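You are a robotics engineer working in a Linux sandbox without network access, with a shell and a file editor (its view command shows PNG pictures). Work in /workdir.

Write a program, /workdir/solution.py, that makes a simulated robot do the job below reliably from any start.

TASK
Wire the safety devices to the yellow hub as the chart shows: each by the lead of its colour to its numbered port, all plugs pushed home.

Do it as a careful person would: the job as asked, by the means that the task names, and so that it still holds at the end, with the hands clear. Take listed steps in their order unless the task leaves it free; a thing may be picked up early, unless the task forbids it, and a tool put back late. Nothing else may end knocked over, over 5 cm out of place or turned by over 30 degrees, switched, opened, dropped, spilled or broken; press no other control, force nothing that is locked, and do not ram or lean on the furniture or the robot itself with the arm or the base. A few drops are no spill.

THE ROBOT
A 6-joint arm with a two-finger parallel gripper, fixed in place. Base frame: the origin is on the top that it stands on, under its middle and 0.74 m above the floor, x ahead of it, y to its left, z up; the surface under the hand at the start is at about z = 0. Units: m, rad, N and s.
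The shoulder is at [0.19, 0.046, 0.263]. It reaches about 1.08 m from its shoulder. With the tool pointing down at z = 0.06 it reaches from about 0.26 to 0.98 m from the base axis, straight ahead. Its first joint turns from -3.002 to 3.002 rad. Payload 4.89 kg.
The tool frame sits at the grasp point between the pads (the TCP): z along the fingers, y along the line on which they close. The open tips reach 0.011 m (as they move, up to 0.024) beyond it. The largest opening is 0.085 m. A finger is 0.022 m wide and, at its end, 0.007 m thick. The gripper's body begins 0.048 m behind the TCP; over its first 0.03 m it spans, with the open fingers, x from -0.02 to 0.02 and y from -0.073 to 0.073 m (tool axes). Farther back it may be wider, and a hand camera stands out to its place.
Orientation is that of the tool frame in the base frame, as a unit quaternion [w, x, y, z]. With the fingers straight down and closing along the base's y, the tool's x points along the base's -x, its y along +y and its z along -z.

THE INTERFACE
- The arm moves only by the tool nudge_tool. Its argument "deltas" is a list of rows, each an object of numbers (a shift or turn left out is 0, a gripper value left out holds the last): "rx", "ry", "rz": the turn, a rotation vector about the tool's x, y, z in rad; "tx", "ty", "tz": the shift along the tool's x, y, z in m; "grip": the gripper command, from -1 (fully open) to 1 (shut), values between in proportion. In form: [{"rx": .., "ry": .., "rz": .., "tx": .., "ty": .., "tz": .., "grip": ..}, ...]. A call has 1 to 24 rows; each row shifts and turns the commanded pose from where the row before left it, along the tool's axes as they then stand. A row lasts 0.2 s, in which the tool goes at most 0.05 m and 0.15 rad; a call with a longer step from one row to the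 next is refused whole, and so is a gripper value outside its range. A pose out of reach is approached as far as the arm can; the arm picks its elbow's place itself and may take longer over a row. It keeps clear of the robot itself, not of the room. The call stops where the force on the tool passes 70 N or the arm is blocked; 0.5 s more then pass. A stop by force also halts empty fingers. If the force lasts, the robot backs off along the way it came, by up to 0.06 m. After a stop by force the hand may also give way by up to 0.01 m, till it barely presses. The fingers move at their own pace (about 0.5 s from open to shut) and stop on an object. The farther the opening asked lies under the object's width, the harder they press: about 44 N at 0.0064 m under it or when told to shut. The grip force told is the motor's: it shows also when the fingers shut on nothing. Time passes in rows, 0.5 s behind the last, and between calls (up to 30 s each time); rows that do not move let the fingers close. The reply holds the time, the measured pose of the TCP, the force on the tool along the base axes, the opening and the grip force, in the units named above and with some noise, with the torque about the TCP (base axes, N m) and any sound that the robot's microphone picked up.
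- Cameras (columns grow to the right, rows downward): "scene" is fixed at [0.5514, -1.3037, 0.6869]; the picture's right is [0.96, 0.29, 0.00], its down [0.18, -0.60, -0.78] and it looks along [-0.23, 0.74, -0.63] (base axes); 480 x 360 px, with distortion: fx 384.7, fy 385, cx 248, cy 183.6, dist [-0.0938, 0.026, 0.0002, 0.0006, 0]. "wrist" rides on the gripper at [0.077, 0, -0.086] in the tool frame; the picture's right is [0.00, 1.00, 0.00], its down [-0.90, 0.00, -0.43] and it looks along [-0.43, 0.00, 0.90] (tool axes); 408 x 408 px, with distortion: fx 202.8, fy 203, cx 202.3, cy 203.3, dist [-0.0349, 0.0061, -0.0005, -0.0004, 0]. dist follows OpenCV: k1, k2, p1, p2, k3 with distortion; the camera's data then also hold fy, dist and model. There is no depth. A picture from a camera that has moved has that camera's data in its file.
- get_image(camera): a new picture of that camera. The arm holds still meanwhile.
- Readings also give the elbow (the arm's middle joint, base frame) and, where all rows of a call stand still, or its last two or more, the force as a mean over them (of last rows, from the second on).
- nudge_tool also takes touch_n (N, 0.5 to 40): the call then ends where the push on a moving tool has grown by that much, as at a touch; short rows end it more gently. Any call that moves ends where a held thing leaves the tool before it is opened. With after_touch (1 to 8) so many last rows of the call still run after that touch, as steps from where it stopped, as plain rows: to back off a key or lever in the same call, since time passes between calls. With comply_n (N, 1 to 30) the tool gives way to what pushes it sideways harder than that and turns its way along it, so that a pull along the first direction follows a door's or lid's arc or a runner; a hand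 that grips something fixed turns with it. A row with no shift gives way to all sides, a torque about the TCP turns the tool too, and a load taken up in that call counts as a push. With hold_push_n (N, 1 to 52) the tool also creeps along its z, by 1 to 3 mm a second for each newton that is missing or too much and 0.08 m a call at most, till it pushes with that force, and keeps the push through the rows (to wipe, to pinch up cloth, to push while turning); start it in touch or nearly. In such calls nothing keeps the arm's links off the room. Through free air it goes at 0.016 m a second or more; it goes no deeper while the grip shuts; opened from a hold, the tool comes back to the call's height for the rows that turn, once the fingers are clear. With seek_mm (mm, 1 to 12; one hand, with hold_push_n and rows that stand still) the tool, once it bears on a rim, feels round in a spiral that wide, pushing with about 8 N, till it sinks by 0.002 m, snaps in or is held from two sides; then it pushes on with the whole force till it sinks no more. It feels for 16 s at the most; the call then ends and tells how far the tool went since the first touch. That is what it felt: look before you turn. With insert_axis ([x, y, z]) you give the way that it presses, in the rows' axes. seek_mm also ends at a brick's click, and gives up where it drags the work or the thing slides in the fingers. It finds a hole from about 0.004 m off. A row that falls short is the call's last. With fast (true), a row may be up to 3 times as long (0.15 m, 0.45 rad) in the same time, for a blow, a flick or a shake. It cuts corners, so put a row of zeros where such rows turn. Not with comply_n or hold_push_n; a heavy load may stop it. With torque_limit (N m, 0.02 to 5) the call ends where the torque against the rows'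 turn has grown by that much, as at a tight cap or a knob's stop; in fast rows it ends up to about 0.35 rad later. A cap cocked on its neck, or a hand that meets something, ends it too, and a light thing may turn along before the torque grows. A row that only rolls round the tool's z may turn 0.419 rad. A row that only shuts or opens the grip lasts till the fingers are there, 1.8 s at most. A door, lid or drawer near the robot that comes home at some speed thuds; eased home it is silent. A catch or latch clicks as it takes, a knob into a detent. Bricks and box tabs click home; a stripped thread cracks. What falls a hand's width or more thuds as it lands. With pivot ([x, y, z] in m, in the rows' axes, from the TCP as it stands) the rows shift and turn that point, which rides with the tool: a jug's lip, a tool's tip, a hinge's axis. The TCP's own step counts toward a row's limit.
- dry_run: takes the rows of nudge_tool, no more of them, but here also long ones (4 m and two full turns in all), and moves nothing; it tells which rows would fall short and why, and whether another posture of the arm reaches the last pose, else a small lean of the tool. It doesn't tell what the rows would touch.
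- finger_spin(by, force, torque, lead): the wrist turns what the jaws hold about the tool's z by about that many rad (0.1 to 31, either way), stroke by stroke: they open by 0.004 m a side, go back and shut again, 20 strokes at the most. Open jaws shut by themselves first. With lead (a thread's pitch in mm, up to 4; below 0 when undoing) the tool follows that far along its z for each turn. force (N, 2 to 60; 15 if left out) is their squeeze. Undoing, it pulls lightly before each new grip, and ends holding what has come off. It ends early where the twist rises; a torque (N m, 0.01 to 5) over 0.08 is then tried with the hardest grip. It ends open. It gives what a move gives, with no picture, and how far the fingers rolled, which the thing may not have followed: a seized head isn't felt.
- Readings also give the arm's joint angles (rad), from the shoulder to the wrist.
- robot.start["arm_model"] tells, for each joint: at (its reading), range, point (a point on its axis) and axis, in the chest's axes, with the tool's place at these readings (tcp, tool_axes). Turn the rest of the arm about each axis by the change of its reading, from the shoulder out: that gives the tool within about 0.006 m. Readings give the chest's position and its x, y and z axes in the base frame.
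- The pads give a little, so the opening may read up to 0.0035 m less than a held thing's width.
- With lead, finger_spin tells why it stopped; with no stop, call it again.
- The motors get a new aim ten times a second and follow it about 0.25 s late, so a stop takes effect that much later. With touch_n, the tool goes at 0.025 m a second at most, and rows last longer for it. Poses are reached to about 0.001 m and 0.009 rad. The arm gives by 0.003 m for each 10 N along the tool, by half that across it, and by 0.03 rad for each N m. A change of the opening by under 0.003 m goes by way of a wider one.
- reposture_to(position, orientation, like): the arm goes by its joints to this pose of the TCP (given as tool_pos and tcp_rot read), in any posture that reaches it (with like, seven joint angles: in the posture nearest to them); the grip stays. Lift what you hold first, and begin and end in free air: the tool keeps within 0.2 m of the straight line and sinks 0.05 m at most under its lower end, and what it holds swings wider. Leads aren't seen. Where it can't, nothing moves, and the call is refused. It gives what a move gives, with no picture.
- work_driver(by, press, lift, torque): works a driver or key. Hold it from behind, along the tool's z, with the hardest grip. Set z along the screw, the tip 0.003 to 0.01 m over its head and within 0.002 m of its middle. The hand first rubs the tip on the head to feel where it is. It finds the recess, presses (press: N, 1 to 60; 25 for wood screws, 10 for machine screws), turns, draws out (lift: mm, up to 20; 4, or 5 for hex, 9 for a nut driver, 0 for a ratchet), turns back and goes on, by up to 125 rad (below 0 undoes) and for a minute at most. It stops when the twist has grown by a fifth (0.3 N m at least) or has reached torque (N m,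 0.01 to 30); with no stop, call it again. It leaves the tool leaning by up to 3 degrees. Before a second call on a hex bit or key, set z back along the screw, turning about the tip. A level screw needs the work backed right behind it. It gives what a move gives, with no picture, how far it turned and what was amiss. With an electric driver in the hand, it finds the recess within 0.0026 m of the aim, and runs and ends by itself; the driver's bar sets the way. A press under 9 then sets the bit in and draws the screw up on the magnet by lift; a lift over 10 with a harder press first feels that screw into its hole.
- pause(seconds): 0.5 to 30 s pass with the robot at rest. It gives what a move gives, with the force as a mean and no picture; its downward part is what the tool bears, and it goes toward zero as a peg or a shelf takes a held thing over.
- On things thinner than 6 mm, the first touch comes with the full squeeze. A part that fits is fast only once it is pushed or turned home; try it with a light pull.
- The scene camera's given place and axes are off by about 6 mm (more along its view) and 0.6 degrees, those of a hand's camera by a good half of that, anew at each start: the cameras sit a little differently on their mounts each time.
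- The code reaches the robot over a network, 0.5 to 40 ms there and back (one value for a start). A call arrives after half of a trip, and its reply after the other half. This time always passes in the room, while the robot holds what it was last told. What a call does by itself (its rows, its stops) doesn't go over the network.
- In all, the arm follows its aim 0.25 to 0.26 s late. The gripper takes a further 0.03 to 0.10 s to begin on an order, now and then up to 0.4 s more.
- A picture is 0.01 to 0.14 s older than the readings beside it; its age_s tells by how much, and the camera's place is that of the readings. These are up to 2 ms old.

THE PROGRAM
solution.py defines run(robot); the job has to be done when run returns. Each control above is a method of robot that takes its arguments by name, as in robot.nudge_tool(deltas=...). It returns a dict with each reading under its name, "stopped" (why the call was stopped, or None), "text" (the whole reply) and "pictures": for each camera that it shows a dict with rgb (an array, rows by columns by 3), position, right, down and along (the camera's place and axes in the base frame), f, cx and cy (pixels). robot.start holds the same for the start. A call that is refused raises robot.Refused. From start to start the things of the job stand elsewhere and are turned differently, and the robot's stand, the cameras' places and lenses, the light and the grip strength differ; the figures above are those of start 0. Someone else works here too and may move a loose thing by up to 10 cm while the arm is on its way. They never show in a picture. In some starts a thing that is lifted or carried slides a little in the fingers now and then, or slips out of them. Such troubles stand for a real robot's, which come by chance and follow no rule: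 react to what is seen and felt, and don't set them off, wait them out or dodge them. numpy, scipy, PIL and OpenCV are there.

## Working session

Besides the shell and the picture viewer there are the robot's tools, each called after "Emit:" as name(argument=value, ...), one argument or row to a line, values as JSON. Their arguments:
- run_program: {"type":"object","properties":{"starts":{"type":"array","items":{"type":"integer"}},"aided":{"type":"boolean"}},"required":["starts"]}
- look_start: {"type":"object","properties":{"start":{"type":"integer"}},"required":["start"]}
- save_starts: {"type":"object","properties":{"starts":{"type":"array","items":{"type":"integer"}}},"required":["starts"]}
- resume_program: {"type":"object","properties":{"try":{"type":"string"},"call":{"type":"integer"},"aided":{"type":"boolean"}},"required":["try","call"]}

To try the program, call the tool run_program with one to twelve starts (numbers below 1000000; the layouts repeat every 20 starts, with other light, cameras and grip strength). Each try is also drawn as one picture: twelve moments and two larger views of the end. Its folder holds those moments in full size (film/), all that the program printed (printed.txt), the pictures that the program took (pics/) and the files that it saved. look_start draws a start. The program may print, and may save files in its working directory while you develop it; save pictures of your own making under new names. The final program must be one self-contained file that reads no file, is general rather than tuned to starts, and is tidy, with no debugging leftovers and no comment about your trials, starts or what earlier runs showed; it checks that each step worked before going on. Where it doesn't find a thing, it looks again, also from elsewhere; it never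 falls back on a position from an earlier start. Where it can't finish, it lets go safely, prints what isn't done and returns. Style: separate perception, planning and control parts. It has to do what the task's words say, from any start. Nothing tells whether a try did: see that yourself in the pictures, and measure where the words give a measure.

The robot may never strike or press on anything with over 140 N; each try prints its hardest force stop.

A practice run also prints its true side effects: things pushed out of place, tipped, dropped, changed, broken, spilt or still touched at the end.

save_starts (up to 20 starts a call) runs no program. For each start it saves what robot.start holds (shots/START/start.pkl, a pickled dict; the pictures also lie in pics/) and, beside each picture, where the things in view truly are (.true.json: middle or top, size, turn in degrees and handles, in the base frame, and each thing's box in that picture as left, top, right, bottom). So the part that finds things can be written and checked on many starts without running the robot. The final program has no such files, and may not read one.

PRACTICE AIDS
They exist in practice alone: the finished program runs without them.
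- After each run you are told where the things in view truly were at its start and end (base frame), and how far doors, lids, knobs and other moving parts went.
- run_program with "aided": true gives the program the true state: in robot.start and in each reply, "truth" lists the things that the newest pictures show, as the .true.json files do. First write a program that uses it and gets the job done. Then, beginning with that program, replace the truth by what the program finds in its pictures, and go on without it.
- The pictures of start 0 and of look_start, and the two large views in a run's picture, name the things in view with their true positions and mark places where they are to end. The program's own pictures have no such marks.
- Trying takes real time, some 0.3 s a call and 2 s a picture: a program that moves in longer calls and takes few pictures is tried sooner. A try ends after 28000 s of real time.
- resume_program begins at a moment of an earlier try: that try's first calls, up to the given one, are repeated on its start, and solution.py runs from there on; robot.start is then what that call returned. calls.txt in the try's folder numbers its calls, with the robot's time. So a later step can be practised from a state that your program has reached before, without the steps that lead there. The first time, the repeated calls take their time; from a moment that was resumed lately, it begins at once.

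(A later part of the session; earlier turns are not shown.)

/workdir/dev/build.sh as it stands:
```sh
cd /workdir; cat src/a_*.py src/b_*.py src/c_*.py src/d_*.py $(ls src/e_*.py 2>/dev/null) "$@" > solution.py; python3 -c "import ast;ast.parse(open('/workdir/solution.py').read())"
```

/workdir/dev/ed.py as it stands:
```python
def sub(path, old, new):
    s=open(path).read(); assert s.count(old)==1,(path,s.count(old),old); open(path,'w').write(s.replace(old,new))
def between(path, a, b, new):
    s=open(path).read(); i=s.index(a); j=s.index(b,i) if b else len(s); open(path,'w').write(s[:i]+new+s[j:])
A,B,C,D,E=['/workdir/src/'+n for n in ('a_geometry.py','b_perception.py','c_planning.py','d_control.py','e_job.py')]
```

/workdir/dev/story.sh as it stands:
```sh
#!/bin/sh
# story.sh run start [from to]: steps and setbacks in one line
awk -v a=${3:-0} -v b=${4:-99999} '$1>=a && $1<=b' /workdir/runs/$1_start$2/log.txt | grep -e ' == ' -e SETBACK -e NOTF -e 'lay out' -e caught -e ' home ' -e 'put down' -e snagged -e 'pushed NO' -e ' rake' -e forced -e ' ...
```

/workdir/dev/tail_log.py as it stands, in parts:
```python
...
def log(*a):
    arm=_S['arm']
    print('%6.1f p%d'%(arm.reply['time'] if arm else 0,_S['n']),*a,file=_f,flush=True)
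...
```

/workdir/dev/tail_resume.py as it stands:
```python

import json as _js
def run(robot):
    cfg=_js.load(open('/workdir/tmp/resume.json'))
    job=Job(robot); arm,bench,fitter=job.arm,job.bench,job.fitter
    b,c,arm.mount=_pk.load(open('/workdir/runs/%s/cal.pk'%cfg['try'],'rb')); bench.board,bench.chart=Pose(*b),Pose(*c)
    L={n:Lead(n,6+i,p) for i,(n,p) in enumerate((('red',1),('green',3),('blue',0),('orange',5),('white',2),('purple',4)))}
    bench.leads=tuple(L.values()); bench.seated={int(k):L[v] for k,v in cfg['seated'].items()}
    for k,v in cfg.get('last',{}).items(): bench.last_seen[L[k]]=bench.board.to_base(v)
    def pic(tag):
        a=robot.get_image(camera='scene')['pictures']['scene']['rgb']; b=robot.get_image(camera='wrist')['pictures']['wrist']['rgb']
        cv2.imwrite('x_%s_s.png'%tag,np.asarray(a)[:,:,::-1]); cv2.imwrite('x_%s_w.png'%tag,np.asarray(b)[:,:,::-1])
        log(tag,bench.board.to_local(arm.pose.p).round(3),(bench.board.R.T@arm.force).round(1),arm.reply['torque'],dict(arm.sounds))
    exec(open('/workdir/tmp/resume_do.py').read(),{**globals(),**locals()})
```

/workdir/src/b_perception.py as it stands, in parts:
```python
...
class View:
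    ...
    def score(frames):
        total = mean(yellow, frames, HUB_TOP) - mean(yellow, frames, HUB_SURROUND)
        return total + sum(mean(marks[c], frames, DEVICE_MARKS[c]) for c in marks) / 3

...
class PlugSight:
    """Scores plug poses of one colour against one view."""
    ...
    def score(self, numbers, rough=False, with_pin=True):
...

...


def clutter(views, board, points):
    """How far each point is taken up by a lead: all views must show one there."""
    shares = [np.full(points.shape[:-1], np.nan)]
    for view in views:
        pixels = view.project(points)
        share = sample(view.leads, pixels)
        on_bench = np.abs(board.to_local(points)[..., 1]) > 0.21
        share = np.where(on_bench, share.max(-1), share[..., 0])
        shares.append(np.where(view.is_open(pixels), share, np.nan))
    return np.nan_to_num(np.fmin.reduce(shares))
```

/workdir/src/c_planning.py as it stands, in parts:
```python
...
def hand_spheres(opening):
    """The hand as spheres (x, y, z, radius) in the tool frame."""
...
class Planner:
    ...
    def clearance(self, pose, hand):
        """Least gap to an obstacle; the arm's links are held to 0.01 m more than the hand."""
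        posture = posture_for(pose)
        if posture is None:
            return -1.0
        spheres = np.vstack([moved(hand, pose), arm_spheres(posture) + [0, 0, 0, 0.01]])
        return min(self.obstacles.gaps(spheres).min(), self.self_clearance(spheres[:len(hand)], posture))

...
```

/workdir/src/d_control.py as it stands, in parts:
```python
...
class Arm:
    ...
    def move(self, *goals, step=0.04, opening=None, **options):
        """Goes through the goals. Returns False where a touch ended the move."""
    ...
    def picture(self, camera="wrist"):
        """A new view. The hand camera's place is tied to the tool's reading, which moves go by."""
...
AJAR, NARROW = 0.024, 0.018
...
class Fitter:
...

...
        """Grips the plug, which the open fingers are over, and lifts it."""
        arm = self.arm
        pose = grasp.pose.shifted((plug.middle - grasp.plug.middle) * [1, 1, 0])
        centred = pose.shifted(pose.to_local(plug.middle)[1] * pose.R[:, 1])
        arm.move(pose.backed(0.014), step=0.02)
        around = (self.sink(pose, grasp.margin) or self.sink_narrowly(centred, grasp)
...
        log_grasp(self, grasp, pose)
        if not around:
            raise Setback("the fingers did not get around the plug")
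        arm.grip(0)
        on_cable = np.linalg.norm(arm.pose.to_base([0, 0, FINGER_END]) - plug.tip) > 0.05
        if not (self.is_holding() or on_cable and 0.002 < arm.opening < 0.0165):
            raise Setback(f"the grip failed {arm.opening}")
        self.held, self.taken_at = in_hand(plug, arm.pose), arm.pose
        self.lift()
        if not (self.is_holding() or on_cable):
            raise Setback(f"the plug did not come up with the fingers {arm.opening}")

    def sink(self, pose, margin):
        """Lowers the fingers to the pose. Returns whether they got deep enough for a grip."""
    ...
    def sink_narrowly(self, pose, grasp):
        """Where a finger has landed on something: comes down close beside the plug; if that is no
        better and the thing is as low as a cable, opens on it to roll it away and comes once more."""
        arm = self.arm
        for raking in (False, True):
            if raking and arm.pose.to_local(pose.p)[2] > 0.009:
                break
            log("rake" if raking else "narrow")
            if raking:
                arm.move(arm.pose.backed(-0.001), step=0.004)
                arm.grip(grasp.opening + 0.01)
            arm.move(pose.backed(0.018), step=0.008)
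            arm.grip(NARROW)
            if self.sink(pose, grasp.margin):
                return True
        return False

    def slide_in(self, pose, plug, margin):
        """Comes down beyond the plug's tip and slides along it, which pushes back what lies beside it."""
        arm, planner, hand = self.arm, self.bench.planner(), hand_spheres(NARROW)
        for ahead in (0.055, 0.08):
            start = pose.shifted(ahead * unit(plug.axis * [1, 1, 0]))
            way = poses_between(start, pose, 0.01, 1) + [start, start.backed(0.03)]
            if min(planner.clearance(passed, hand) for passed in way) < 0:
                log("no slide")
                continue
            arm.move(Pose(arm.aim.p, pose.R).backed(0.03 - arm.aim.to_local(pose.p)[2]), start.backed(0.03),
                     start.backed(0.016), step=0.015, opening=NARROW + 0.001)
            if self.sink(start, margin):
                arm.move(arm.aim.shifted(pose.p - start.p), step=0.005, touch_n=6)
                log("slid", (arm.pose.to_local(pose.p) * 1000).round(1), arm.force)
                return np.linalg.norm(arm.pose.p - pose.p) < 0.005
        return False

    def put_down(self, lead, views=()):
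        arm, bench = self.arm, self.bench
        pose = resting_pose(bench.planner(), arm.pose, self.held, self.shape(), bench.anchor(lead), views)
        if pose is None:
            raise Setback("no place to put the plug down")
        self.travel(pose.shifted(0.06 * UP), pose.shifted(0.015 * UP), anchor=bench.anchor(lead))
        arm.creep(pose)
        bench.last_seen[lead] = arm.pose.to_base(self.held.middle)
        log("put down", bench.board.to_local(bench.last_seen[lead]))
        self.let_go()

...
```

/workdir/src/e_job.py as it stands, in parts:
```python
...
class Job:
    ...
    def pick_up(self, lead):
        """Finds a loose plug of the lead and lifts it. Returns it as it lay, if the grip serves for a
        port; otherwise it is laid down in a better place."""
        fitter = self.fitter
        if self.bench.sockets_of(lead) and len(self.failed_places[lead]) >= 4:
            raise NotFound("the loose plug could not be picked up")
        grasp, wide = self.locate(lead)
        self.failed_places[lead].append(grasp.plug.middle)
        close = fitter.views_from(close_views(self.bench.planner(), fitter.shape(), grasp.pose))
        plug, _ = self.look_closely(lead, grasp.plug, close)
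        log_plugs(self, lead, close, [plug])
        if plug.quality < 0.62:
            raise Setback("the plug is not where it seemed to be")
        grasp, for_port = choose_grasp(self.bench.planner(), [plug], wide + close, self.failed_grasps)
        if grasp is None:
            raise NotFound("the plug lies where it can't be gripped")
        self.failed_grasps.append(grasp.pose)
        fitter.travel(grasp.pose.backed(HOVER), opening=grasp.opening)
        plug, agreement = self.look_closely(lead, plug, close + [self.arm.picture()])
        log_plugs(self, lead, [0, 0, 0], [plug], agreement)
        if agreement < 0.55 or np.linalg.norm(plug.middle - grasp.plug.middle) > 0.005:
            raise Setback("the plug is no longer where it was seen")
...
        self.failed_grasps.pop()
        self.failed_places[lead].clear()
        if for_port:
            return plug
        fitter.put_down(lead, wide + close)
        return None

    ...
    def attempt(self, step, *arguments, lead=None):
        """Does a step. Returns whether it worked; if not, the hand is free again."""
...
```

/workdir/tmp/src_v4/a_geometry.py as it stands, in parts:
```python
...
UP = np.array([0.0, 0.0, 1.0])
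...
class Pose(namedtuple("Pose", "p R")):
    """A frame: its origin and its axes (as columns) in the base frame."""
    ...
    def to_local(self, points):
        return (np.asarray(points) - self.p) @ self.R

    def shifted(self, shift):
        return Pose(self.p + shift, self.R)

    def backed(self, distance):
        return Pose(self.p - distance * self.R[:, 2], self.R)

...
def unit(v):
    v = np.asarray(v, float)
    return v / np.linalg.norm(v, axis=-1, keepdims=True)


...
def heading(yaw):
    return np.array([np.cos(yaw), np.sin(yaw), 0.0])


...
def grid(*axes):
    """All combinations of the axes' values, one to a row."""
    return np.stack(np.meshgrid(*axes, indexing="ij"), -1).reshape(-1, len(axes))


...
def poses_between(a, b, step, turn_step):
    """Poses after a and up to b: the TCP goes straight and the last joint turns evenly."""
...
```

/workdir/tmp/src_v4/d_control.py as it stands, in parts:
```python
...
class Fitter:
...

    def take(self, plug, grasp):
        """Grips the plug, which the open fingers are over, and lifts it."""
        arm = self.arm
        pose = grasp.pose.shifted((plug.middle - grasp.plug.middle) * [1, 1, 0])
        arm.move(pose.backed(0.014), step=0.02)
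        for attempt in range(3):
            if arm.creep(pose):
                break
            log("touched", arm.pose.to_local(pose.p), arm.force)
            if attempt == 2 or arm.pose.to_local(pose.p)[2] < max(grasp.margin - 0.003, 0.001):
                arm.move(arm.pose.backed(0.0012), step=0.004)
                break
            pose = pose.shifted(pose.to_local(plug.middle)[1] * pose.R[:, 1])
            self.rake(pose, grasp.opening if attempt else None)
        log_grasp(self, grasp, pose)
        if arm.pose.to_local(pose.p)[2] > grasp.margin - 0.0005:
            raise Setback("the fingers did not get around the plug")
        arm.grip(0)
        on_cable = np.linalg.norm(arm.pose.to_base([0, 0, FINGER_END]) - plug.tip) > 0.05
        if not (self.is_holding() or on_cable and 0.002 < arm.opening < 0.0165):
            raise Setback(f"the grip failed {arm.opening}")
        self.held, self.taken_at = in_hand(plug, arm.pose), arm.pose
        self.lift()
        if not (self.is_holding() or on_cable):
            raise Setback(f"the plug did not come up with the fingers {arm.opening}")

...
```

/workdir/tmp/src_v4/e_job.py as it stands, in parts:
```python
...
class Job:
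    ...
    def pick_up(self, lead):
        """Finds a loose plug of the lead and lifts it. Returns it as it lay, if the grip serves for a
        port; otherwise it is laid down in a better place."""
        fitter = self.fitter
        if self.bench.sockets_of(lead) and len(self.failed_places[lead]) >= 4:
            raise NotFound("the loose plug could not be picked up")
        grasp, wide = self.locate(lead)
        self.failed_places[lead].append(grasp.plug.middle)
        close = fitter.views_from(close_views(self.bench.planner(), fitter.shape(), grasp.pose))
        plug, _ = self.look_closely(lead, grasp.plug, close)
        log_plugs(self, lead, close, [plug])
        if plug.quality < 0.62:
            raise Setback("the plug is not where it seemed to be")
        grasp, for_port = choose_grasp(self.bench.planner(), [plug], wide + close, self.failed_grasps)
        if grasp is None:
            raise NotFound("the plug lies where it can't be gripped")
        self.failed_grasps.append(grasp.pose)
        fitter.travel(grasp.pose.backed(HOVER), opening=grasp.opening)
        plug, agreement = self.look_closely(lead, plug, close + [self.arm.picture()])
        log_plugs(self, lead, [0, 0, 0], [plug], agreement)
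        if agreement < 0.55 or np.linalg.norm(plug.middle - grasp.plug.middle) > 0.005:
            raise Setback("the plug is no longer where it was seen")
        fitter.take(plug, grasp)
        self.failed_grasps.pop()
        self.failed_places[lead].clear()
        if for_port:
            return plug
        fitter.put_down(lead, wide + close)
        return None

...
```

```bash
cd /workdir; for d in $(ls -d runs/* | tail -4); do echo $d; grep -v 'force on the tool changed' $d/log.txt | cut -c1-110; done; python3 - <<'EOF'
import glob,cv2,numpy as np
rows=[]
for d in sorted(glob.glob('/workdir/runs/*'))[-4:]:
    ims=[cv2.resize(cv2.imread(f)[90:330,84:324],(330,330),interpolation=cv2.INTER_CUBIC) for f in sorted(glob.glob(d+'/x_*_w.png'))][:3]
    ims+= [np.zeros((330,330,3),np.uint8)]*(3-len(ims)); rows.append(np.vstack(ims))
cv2.imwrite('/workdir/tmp/show.png',np.hstack(rows))
EOF
```

```text
runs/019_start2
 309.7 p2 see orange  | -10 213 15 y70 s13 q0.91 
 316.3 p4 see orange  | -11 213 15 y70 s14 q0.92 
 318.9 p5 hov orange  | -10 213 15 y70 s14 q0.91 last 0.89
 321.7 p5 touched [-0.0009  0.0006  0.0088] [0.3 0.2 0.5]
 321.7 p5 narrow
 324.9 p5 touched [-0.0002  0.0002  0.0135] [0.8 0.  0.6]
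 324.9 p5 rake
 330.6 p5 slid [26.  -0.3  0.2] [ 0.  -0.7 -0.4]
 330.6 p5 grasp 1.6 s75 r-0 m8.0 w29 off [26.  -3.8  0.1] [ 0.  -0.7 -0.4]
 330.6 p5 SETBACK the fingers did not get around the plug
 332.4 p5 9 [-0.006  0.228  0.128] [-0.  -0.1  0.4] [0.01, -0.02, -0.01] {}
runs/020_start19
 485.2 p2 see blue  | -81 -358 6 y-18 s0 q0.87 | -69 -320 6 y-19 s-0 q0.86 
 490.9 p4 see blue  | -67 -320 7 y-19 s-0 q0.87 
 492.6 p5 hov blue  | -67 -320 7 y-19 s0 q0.86 last 0.86
 495.3 p5 touched [0.0019 0.0013 0.0142] [-0.8  0.2  1.1]
 495.3 p5 narrow
 498.3 p5 touched [-0.0009 -0.0003  0.0147] [-0.1  0.2  0.6]
 498.3 p5 rake
 505.1 p5 slid [-0.3 -0.1  0.4] [0.6 0.1 0.3]
 505.1 p5 grasp 0.9 s85 r0 m5.0 w29 off [-0.3 -0.1  0.4] [0.6 0.1 0.3]
 505.1 p5 1a [-0.066 -0.321  0.026] [0.6 0.1 0.3] [0.02, -0.03, -0.04] {}
 506.0 p5 1b [-0.066 -0.321  0.026] [ 0.1 -0.2  0. ] [0.0, -0.02, 0.01] {}
 507.8 p5 9 [-0.069 -0.318  0.131] [-0.1 -0.4 -0.1] [-0.01, -0.01, 0.03] {}
runs/021_start7
 577.5 p2 see green  | 43 243 7 y-10 s0 q0.83 
 586.6 p4 see green  | 43 244 6 y-9 s0 q0.85 
 588.8 p5 hov green  | 43 244 6 y-9 s-0 q0.83 last 0.81
 591.4 p5 touched [-0.0017 -0.0001  0.0125] [0.7 0.1 1.7]
 591.4 p5 narrow
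 594.3 p5 touched [ 0.0006 -0.0002  0.0138] [-0.4 -0.6 -0.8]
 594.3 p5 rake
 598.2 p5 touched [ 0.0002  0.     -0.0006] [ 0.1  1.  -0.7]
 602.2 p5 slid [0.5 1.3 0.2] [ 0.  -0.3 -0.2]
 602.2 p5 grasp 2.0 s85 r-0 m5.0 w29 off [ 0.5 -2.2  0.2] [ 0.  -0.3 -0.2]
 602.2 p5 1a [0.047 0.243 0.026] [-0.2 -0.2 -0.2] [-0.01, 0.01, 0.0] {}
 603.1 p5 1b [0.046 0.243 0.026] [-1.  -0.3  0.3] [0.01, 0.05, 0.01] {}
 604.9 p5 9 [0.043 0.244 0.131] [ 0.4 -0.8 -0.9] [0.03, 0.01, 0.01] {}
runs/022_start6
 132.7 p2 see orange  | -56 353 7 y56 s-0 q0.90 | -8 268 14 y-0 s-4 q0.88 
 138.3 p4 see orange  | -8 268 14 y-1 s-1 q0.89 
 140.2 p5 hov orange  | -8 268 14 y-1 s-1 q0.89 last 0.89
 143.4 p5 touched [-0.0002  0.0001  0.0025] [-0.5 -0.6  0.7]
 144.3 p5 grasp 1.6 s85 r7 m6.0 w29 off [-0.4 -0.3  3.4] [-0.7 -0.5 -0.3]
 144.3 p5 1a [-0.017  0.27   0.035] [-0.8  0.1 -0.3] [0.0, -0.01, 0.02] {}
 145.5 p5    *  [0.6, -1.5, 7.1]
 145.5 p5 1b [-0.016  0.268  0.037] [-0.6 -1.5  7.1] [0.03, 0.05, -0.03] {}
 147.3 p5 9 [-0.019  0.266  0.129] [ 0.3 -0.1  0.3] [0.01, 0.02, -0.01] {}
```

View /workdir/tmp/show.png

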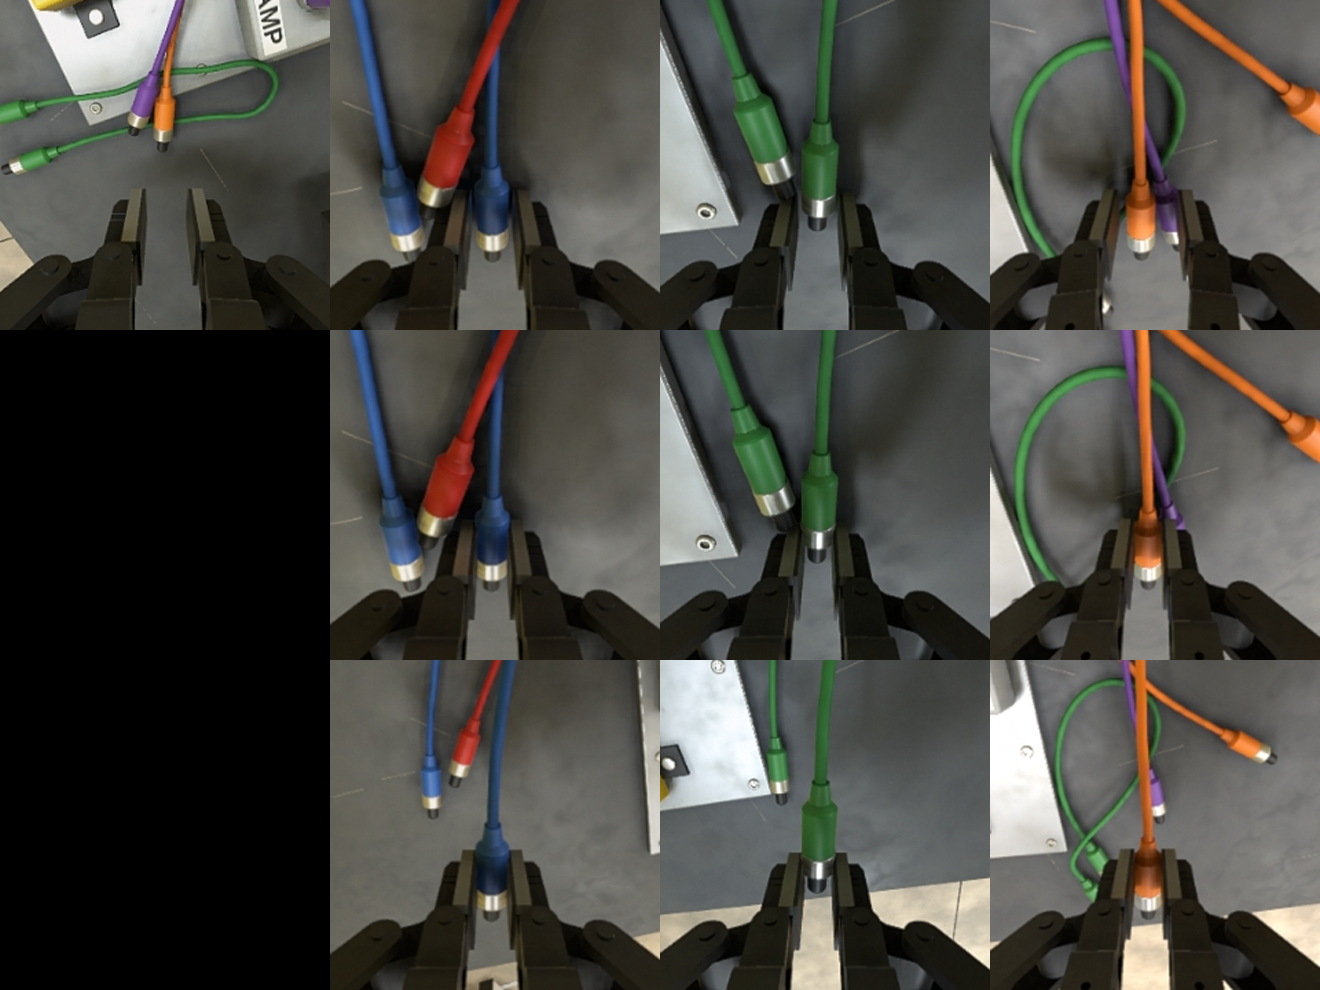

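```bash
cd /workdir; cat > /tmp/e.py <<'EOF'
exec(open('/workdir/dev/ed.py').read())
sub(B,'def clutter(','''def lies_still(view, plug, colour):
    """Whether the plug between the open fingers has stayed in its place along its axis."""
    along, across, swing = grid(np.arange(-0.03, 0.0101, 0.001), np.arange(-0.003, 0.0031, 0.001), (-0.08, 0, 0.08)).T
    numbers = np.tile(plug.numbers, (len(along), 1))
    numbers[:, :3] += np.outer(along, plug.axis) + np.outer(across, heading(plug.numbers[3] + np.pi / 2))
    numbers[:, 3] += swing
    scores = PlugSight(view, colour).score(numbers)
    log("still", along[np.argmax(scores)], scores.max())
    return scores.max() > 0.55 and abs(along[np.argmax(scores)]) < 0.0045


def clutter(''')
sub(D,'def take(self, plug, grasp):','def take(self, lead, plug, grasp):')
sub(D,'''                  or self.slide_in(centred, plug, grasp.margin))''','''                  or self.slide_in(centred, plug, grasp.margin) and lies_still(arm.picture(), plug, lead.colour))''')
sub(D,'''            log("rake" if raking else "narrow")
            if raking and arm.pose.to_local(pose.p)[2] > 0.009:
                break
''','''            if raking and arm.pose.to_local(pose.p)[2] > 0.009:
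                break
            log("rake" if raking else "narrow")
''')
sub(E,'fitter.take(plug, grasp)','fitter.take(lead, plug, grasp)')
EOF
python3 /tmp/e.py; sh dev/build.sh dev/tail_log.py dev/tail_resume.py
cat > tmp/resume_do.py <<'EOF'
lead=L[cfg['lead']]
for _ in range(4):
    if job.attempt(job.pick_up,lead,lead=lead): break
pic('9')
EOF
cat > tmp/resume.json <<'EOF'
{"try":"014_start2","seated":{"10":"white","2":"white","9":"orange","11":"purple"},"last":{"orange":[-0.01,0.213,0]},"lead":"orange"}
EOF
```

```text
(no output)
```

Emit:
resume_program(
  try="014_start2",
  call=175,
)

```text
start 2: the program ran to its end; ended at 444 s after 90 calls; force stops 0; side effects: sb orange lead a is still touched; picture: runs/023_start2/film.png
truly, at the start (base frame, m): red lead middle [0.085, -0.941, 0.003]; red plug middle [0.203, -0.956, 0.007], turned 93.0 degrees; red plug middle [0.201, -0.914, 0.007], turned 93.0 degrees; green lead middle [0.232, -0.299, 0.007]; green plug middle [0.347, -0.337, 0.007], turned 85.0 degrees; green plug middle [0.351, -0.295, 0.007], turned 85.0 degrees; blue lead middle [0.244, -0.798, 0.003]; blue plug middle [0.352, -0.759, 0.007], turned 110.0 degrees; blue plug middle [0.337, -0.719, 0.007], turned 110.0 degrees; orange lead middle [0.189, -0.041, 0.003]; orange plug middle [0.305, -0.072, 0.007], turned 85.0 degrees; orange plug middle [0.309, -0.03, 0.007], turned 85.0 degrees; white lead middle [0.092, -0.737, 0.003]; white plug middle [0.196, -0.782, 0.007], turned 63.0 degrees; white plug middle [0.215, -0.744, 0.007], turned 63.0 degrees; purple lead middle [0.23, -0.156, 0.003]
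truly, at the end (base frame, m): red lead middle [0.085, -0.941, 0.003]; red plug middle [0.203, -0.956, 0.007], turned 93.0 degrees; red plug middle [0.201, -0.914, 0.007], turned 93.0 degrees; green lead middle [0.231, -0.304, 0.007]; green plug middle [0.347, -0.337, 0.007], turned 86.0 degrees; green plug middle [0.35, -0.295, 0.007], turned 91.0 degrees; blue lead middle [0.244, -0.798, 0.003]; blue plug middle [0.352, -0.759, 0.007], turned 110.0 degrees; blue plug middle [0.337, -0.72, 0.007], turned 110.0 degrees; orange lead middle [0.128, -0.434, 0.088]; orange plug middle [0.224, -0.3, 0.107], turned -15.0 degrees; orange plug middle [0.13, -0.477, 0.055], turned 99.0 degrees; white lead middle [0.15, -0.495, 0.13]; white plug middle [0.13, -0.41, 0.055], turned 48.0 degrees; white plug middle [0.242, -0.53, 0.055], turned 88.0 degrees; purple lead middle [0.125, -0.393, 0.062]
```

```bash
cd /workdir; cat > tmp/resume.json <<'EOF'
{"try":"014_start7","seated":{"10":"white","2":"white","9":"orange","11":"purple","5":"orange","4":"purple","6":"red","8":"blue"},"last":{"green":[0.04,0.235,0]},"lead":"green"}
EOF
```

```text
(no output)
```

Emit:
resume_program(
  try="014_start7",
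  call=339,
)

```text
start 7: the program ran to its end; ended at 625 s after 35 calls; force stops 0; side effects: sb green lead b is still touched; picture: runs/024_start7/film.png
truly, at the start (base frame, m): red lead middle [0.841, -0.6, 0.003]; red plug middle [0.88, -0.487, 0.007], turned 171.0 degrees; red plug middle [0.838, -0.481, 0.007], turned 171.0 degrees; green lead middle [0.329, -0.021, 0.003]; green plug middle [0.424, 0.053, 0.007], turned 138.0 degrees; green plug middle [0.393, 0.081, 0.007], turned 138.0 degrees; blue lead middle [0.73, -0.429, 0.003]; blue plug middle [0.844, -0.391, 0.007], turned 118.0 degrees; blue plug middle [0.824, -0.354, 0.007], turned 118.0 degrees; orange lead middle [0.294, 0.087, 0.003]; orange plug middle [0.365, 0.184, 0.007], turned 153.0 degrees; orange plug middle [0.328, 0.203, 0.007], turned 153.0 degrees; white lead middle [0.607, -0.477, 0.004]; white plug middle [0.703, -0.404, 0.008], turned 136.0 degrees; white plug middle [0.672, -0.376, 0.007], turned 137.0 degrees; purple lead middle [0.226, 0.008, 0.005]
truly, at the end (base frame, m): red lead middle [0.65, -0.439, 0.053]; red plug middle [0.805, -0.425, 0.007], turned 102.0 degrees; red plug middle [0.607, -0.352, 0.055], turned 131.0 degrees; green lead middle [0.319, -0.019, 0.041]; green plug middle [0.434, 0.028, 0.007], turned 126.0 degrees; green plug middle [0.402, 0.043, 0.113], turned 120.0 degrees; blue lead middle [0.558, -0.337, 0.082]; blue plug middle [0.704, -0.315, 0.014], turned 77.0 degrees; blue plug middle [0.512, -0.257, 0.055], turned 135.0 degrees; orange lead middle [0.422, -0.151, 0.097]; orange plug middle [0.465, -0.209, 0.055], turned 134.0 degrees; orange plug middle [0.496, -0.083, 0.055], turned -134.0 degrees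; white lead middle [0.49, -0.21, 0.122]; white plug middle [0.417, -0.162, 0.055], turned 90.0 degrees; white plug middle [0.581, -0.168, 0.055], turned 137.0 degrees; purple lead middle [0.432, -0.122, 0.109]
```

```bash
cd /workdir; for d in $(ls -d runs/* | tail -2); do echo $d; grep -v 'force on the tool changed' $d/log.txt | cut -c1-110; done
```

```text
runs/023_start2
 309.7 p2 see orange  | -10 213 16 y70 s12 q0.91 
 317.0 p4 see orange  | -11 213 15 y71 s13 q0.92 
 319.9 p5 hov orange  | -11 213 16 y70 s13 q0.92 last 0.92
 322.6 p5 touched [-0.0009  0.0006  0.0109] [ 0.  -0.3  0.7]
 322.6 p5 narrow
 325.8 p5 touched [-0.0006  0.0003  0.0129] [-1.8 -0.6  2.3]
 325.8 p5 no slide
 325.8 p5 no slide
 325.8 p5 grasp 1.5 s85 r-7 m8.0 w29 off [-0.6 -3.2 12.9] [-1.8 -0.6  2.3]
 325.8 p5 SETBACK the fingers did not get around the plug
 331.6 p7 see orange  | -10 213 15 y70 s12 q0.86 
 339.5 p9 see orange  | -11 213 14 y69 s6 q0.87 
 342.8 p10 hov orange  | -11 213 14 y70 s6 q0.88 last 0.90
 345.4 p10 touched [-0.0001  0.0007  0.0119] [-0.3  0.2  0.7]
 345.4 p10 narrow
 348.5 p10 touched [-0.0005 -0.0004  0.0122] [ 0.2 -0.4  0.7]
 348.5 p10 no slide
 348.5 p10 no slide
 348.5 p10 grasp 1.9 s85 r-7 m5.0 w29 off [-0.5 -0.4 12.2] [ 0.2 -0.4  0.7]
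 348.5 p10 SETBACK the fingers did not get around the plug
 354.2 p12 see orange  | -10 213 16 y70 s13 q0.82 
 366.2 p14 see orange  | -11 213 15 y71 s12 q0.87 
 369.3 p15 hov orange  | -11 214 14 y70 s5 q0.86 last 0.83
 372.0 p15 touched [0.0003 0.0012 0.0097] [1.1 0.3 0.4]
 372.0 p15 narrow
 375.3 p15 touched [0.0006 0.0003 0.0103] [-0.6  0.6 -0.2]
 381.2 p15 slid [26.8  0.5 -7. ] [-0.3  0.4  0.1]
 381.2 p15 grasp 2.0 s65 r-0 m5.0 w29 off [26.8  0.5 -7. ] [-0.3  0.4  0.1]
 381.2 p15 SETBACK the fingers did not get around the plug
 387.2 p17 see orange  | -11 213 15 y65 s9 q0.77 
 397.3 p19 see orange  | -10 214 15 y66 s3 q0.76 
 407.6 p21 see orange  
 411.2 p23 see orange  | -11 213 16 y64 s6 q0.76 
 421.5 p25 see orange  
 425.1 p27 see orange  
 430.5 p29 see orange  | -12 213 15 y65 s12 q0.93 
 434.7 p30 hov orange  | -11 213 15 y65 s10 q0.87 last 0.76
 437.4 p30 touched [-0.0004 -0.0007  0.0126] [-0.5  0.6  1.4]
 437.4 p30 narrow
 440.9 p30 grasp 2.1 s55 r-7 m4.0 w29 off [-0.6 -3.3 -0.5] [-0.3 -0.3  0.2]
 443.5 p30 9 [-0.023  0.204  0.13 ] [-0.4  0.7 -0.4] [-0.01, 0.01, -0.04] {}
runs/024_start7
 577.5 p2 see green  | 43 244 7 y-9 s0 q0.83 | 40 228 7 y-6 s0 q0.80 
 591.0 p4 see green  | 40 228 6 y-5 s0 q0.84 
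 593.7 p5 hov green  | 40 228 7 y-5 s-0 q0.84 last 0.84
 596.3 p5 touched [-0.0012 -0.0003  0.0122] [ 0.6 -0.2  1.9]
 596.3 p5 narrow
 599.3 p5 touched [0.     0.0005 0.0123] [ 0.1  0.1 -0.2]
 605.5 p5 slid [17.7  1.6 -2.7] [-0.4  0.1 -0.5]
 605.5 p5 grasp 2.3 s85 r-0 m4.0 w29 off [17.7  5.1 -2.7] [-0.4  0.1 -0.5]
 605.5 p5 SETBACK the fingers did not get around the plug
 610.1 p7 see green  | 18 253 6 y-16 s0 q0.84 | 29 228 6 y-6 s-0 q0.78 
 615.6 p9 see green  | 18 254 7 y-16 s-0 q0.82 
 617.4 p10 hov green  | 18 254 6 y-16 s-0 q0.82 last 0.82
 620.5 p10 grasp 1.1 s85 r-0 m5.0 w29 off [ 0.2 -0.7 -0.4] [ 0.2 -0.4  0. ]
 622.2 p10    *  [-1.7, 0.1, 16.2]
 624.7 p10 9 [0.007 0.261 0.131] [-0.7  1.1  0.2] [-0.02, -0.03, 0.0] {}
```

```bash
cd /workdir; cat > /tmp/e.py <<'EOF'
exec(open('/workdir/dev/ed.py').read())
between(D,'    def slide_in(','    def put_down(','''    def slide_in(self, pose, plug, margin):
        """Comes down beyond the plug's tip and slides along it, which pushes back what lies beside it."""
        arm, planner, hand = self.arm, self.bench.planner(), hand_spheres(NARROW)
        end = pose.shifted(0.002 * UP)
        for ahead in (0.055, 0.08):
            start = end.shifted(ahead * unit(plug.axis * [1, 1, 0]))
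            way = poses_between(start, end, 0.01, 1) + [start, start.backed(0.03)]
            if min(planner.clearance(passed, hand) for passed in way) < 0:
                log("no slide")
                continue
            arm.move(Pose(arm.aim.p, pose.R).backed(0.03 - arm.aim.to_local(pose.p)[2]), start.backed(0.03),
                     start.backed(0.016), step=0.015, opening=NARROW + 0.001)
            if self.sink(start, margin):
                arm.move(arm.aim.shifted(end.p - start.p), step=0.005, touch_n=10)
                log("slid", (arm.pose.to_local(end.p) * 1000).round(1), arm.force)
                return np.linalg.norm(arm.pose.p - end.p) < 0.005 and self.sink(pose, margin)
        return False

''')
EOF
python3 /tmp/e.py; sh dev/build.sh dev/tail_log.py; sed -i "s/-e ' rake'/-e ' rake' -e ' slid ' -e ' still ' -e 'no slide'/" dev/story.sh; python3 dev/t_logic.py 'range(0,4)' 0.003 2>&1 | tail -8
```

```text
  File "/workdir/dev/t_logic.py", line 31, in nudge_tool
    assert np.linalg.norm((so-tip)[:2])<0.004,(so,tip)
           ^^^^^^^^^^^^^^^^^^^^^^^^^^^^^^^^^^
AssertionError: (array([ 0.2903, -0.5682,  0.0409]), array([ 0.311 , -0.5838,  0.0479]))
0 7 sim 411 real 3 pics 76 unreach 0 {'SETBACK the plug slipped out of the fingers': 2} 
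1 12 sim 643 real 9 pics 113 unreach 0 {'SETBACK the plug slipped out of the fingers': 2} 
2 12 sim 572 real 10 pics 104 unreach 0 {'put down [0.04 0.26 0.01]': 1, 'put down [0.04 0.31 0.01]': 1} 
3 12 sim 610 real 6 pics 114 unreach 0 {'SETBACK the plug slipped out of the fingers': 3} 
```

```bash
cd /workdir; cat dev/t_logic.py | head -90; python3 dev/t_logic.py 'range(0,1)' 0.003 0 14 2>&1 | tail -32 | cut -c1-150
```

```text
exec(open('/workdir/dev/lib.py').read())
import traceback
L=[(Pose(*b),Pose(*c),T) for b,c,T in pickle.load(open('/workdir/dev/layouts.pkl','rb'))]
LEADS=[Lead("red",6,1),Lead("green",7,3),Lead("blue",8,0),Lead("orange",9,5),Lead("white",10,2),Lead("purple",11,4)]
LOG=[]
def log(*a): LOG.append(' '.join(map(str,a)))
log_plugs=log_grasp=log_held=log_push=lambda *a,**k:None
class World:
    class Refused(Exception): pass
    def __init__(s,n,seed,slip):
        s.b,s.c,T=L[n]; s.rng=np.random.default_rng(seed); s.slip=slip
        s.start=pickle.load(open(f'/workdir/shots/{n}/start.pkl','rb')); s.p=np.array(s.start['tool_pos']); w,x,y,z=s.start['tcp_rot']; s.R=Rotation.from_quat([x,y,z,w]).as_matrix(); s.t=0; s.op=0.085
        s.plugs=[]; s.held=None; s.pics=0
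        for col in COLOURS:
            P=true_plugs(T,col)
            while len(P)<2: P.append((s.b.to_base([0.04,0.3+0.042*len(P),0.007]),s.b.yaw,90))
            for p,y,_ in P[:2]: s.plugs.append(dict(col=col,m=p-0.0045*heading(y),a=heading(y),seat=False))
    def drag(s,A):
        B=[p for p in s.plugs if p['col']==A['col'] and p is not A][0]
        d=(B['m']-A['m'])*[1,1,0]
        if not B['seat'] and A['m'][2]>0.36: s.drop(B,A['m'],heading(s.b.yaw))
        elif not B['seat'] and np.linalg.norm(d)>0.3: s.drop(B,A['m']*[1,1,0]+0.3*unit(d),unit(d))
    def drop(s,P,at,a):
        a=unit(a*[1,1,0]+s.rng.normal(0,0.2,3)*[1,1,0]); P['a']=a
        P['m']=at*[1,1,0]+UP*(ground_under(s.b,at+np.linspace(-0.02,0.03,6)[:,None]*a).max()+0.007)
    def nudge_tool(s,deltas,**k):
        assert len(deltas)<=24; text=''; stopped=None
        if 'hold_push_n' in k and (s.held['seat'] or k['hold_push_n']<5): deltas=[]
        elif 'hold_push_n' in k:
            P=s.held; S=s.b.to_base(SOCKETS); tip=P['m']+GRIP_POINT*P['a']; so=S[np.argmin(np.linalg.norm(S-tip,axis=1))]
            assert np.linalg.norm((so-tip)[:2])<0.004,(so,tip)
            r=s.rng.random(); d=so-tip-UP*(0.012 if r>0.1 else 0.008 if r>0.05 else 0)*1; s.p=s.p+d; P['m']=P['m']+d; s.t+=5
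            if r>0.1: P['seat']=True; text='heard: snap'
            deltas=[]; stopped='it sank'
        for r in deltas:
            t=np.array([r.get(k,0) for k in('tx','ty','tz')]); w=np.array([r.get(k,0) for k in('rx','ry','rz')])
            if np.linalg.norm(t)>0.05 or np.linalg.norm(w)>0.15: raise AssertionError('long row')
            s.p=s.p+s.R@t; s.R=s.R@Rotation.from_rotvec(w).as_matrix(); s.t+=0.2; pose=Pose(s.p,s.R)
            if posture_for(pose) is None: log('UNREACHABLE',s.b.to_local(s.p))
            if s.held is not None:
                P=s.held; m=pose.to_base(s.h.middle)
                if P['seat'] and m[2]>0.066: P['seat']=False; text='heard: pop'
                P['m'],P['a']=m,s.R@s.h.axis; s.drag(P)
                if m[2]>0.1 and s.rng.random()<s.slip:
                    s.drop(P,m,P['a']); s.held=None; s.op=0.0; stopped='stopped in row 1: the held thing left the tool'; break
            if 'grip' in r:
                s.op=(1-r['grip'])/2*0.085
                if s.op>0.016 and s.held is not None:
                    P=s.held; s.held=None
                    if not P['seat'] and not(P['a'][2]<-0.95 and P['m'][2]<0.07): s.drop(P,P['m'],P['a'])
                if s.op<0.01:
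                    c=pose.to_base([0,0,0.017]); P=min(s.plugs,key=lambda p:np.linalg.norm(p['m']-c))
                    if np.linalg.norm(P['m']-c)<0.045: s.held=P; s.h=in_hand(Plug(P['m'],P['a'],1),pose); s.op=0.014
        s.t+=0.5; x,y,z,w=Rotation.from_matrix(s.R).as_quat()
        return dict(torque=[0,0,0],tool_pos=s.p,tcp_rot=[w,x,y,z],opening=s.op,text=text,stopped=stopped,time=round(s.t,1),wrist_force=[0,0,0])
class V:
    def __init__(s,pose): s.eye=Pose(pose.to_base(CAMERA_MOUNT),pose.R)
    def sees(s,p):
        l=s.eye.to_local(p); return l[2]>0 and abs(l[1])<l[2] and -1.8*l[2]<l[0]<0.3*l[2]
has_turned=lambda *a:False
def _picture(self,camera='wrist'): W.pics+=1; return V(self.pose)
Arm.picture=_picture
find_board=lambda v:W.b
snap_to_sockets=lambda v,b:b
calibrate=lambda vs,b:(b,np.zeros(6),1.0)
find_chart=lambda v,b:W.c
read_chart=lambda v,c:(LEADS,0.2)
clutter=lambda views,board,points: np.zeros(points.shape[:-1])
def find_plugs(views,b,c,col,**k): return [Plug(p['m'],p['a'],0.88) for p in W.plugs if p['col']==col and not p['seat'] and views[0].sees(p['m'])]
class PlugSight:
    def __init__(s,v,c): s.view=v; s.colour=c
    def score(s,n): return [0.85]
def refine_plug(sights,b,n):
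    p=min((p for p in W.plugs if p['col']==sights[0].colour),key=lambda p:np.linalg.norm(p['m']-n[:3])); return Plug(p['m'],p['a'],0.88)
def fit_seated(views,so,col): return (0.8,0) if any(p['seat'] and p['col']==col and np.linalg.norm(p['m']-so)<0.025 for p in W.plugs) else (0.2,0)
import io,contextlib,collections
for n in eval(sys.argv[1]):
    W=World(n,n+int(sys.argv[3]) if len(sys.argv)>3 else n,float(sys.argv[2])); LOG.clear(); t=time.time(); out=io.StringIO()
    try:
        with contextlib.redirect_stdout(out): run(W)
    except Exception: traceback.print_exc(limit=-3)
    ev=collections.Counter(l[:70] for l in LOG if l.startswith(('SET','UNR','put','lay')) and not l.startswith('UNR'))
    if len(sys.argv)>4: print("\n".join(LOG[-int(sys.argv[4]):]))
    print(n,sum(p['seat'] for p in W.plugs),'sim %.0f real %.0f pics %d unreach %d'%(W.t,time.time()-t,W.pics,sum(l.startswith('UNR') for l in LOG)),dict(ev),out.getvalue().strip()[:100],flush=True)
Traceback (most recent call last):
  File "<string>", line 1323, in press_down
  File "<string>", line 1256, in nudge
  File "/workdir/dev/t_logic.py", line 31, in nudge_tool
    assert np.linalg.norm((so-tip)[:2])<0.004,(so,tip)
           ^^^^^^^^^^^^^^^^^^^^^^^^^^^^^^^^^^
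AssertionError: (array([ 0.2903, -0.5682,  0.0409]), array([ 0.311 , -0.5838,  0.0479]))
firm -12.0 True
== purple [11]
ease 0.0 [0 0 0]
firm -12.0 True
== red []
SETBACK the plug slipped out of the fingers
== red []
ease 0.0 [0 0 0]
firm -12.0 True
ease 0.0 [0 0 0]
firm -12.0 True
== blue []
ease 0.0 [0 0 0]
firm -0.0 False
0 7 sim 411 real 3 pics 76 unreach 0 {'SETBACK the plug slipped out of the fingers': 2} 
```

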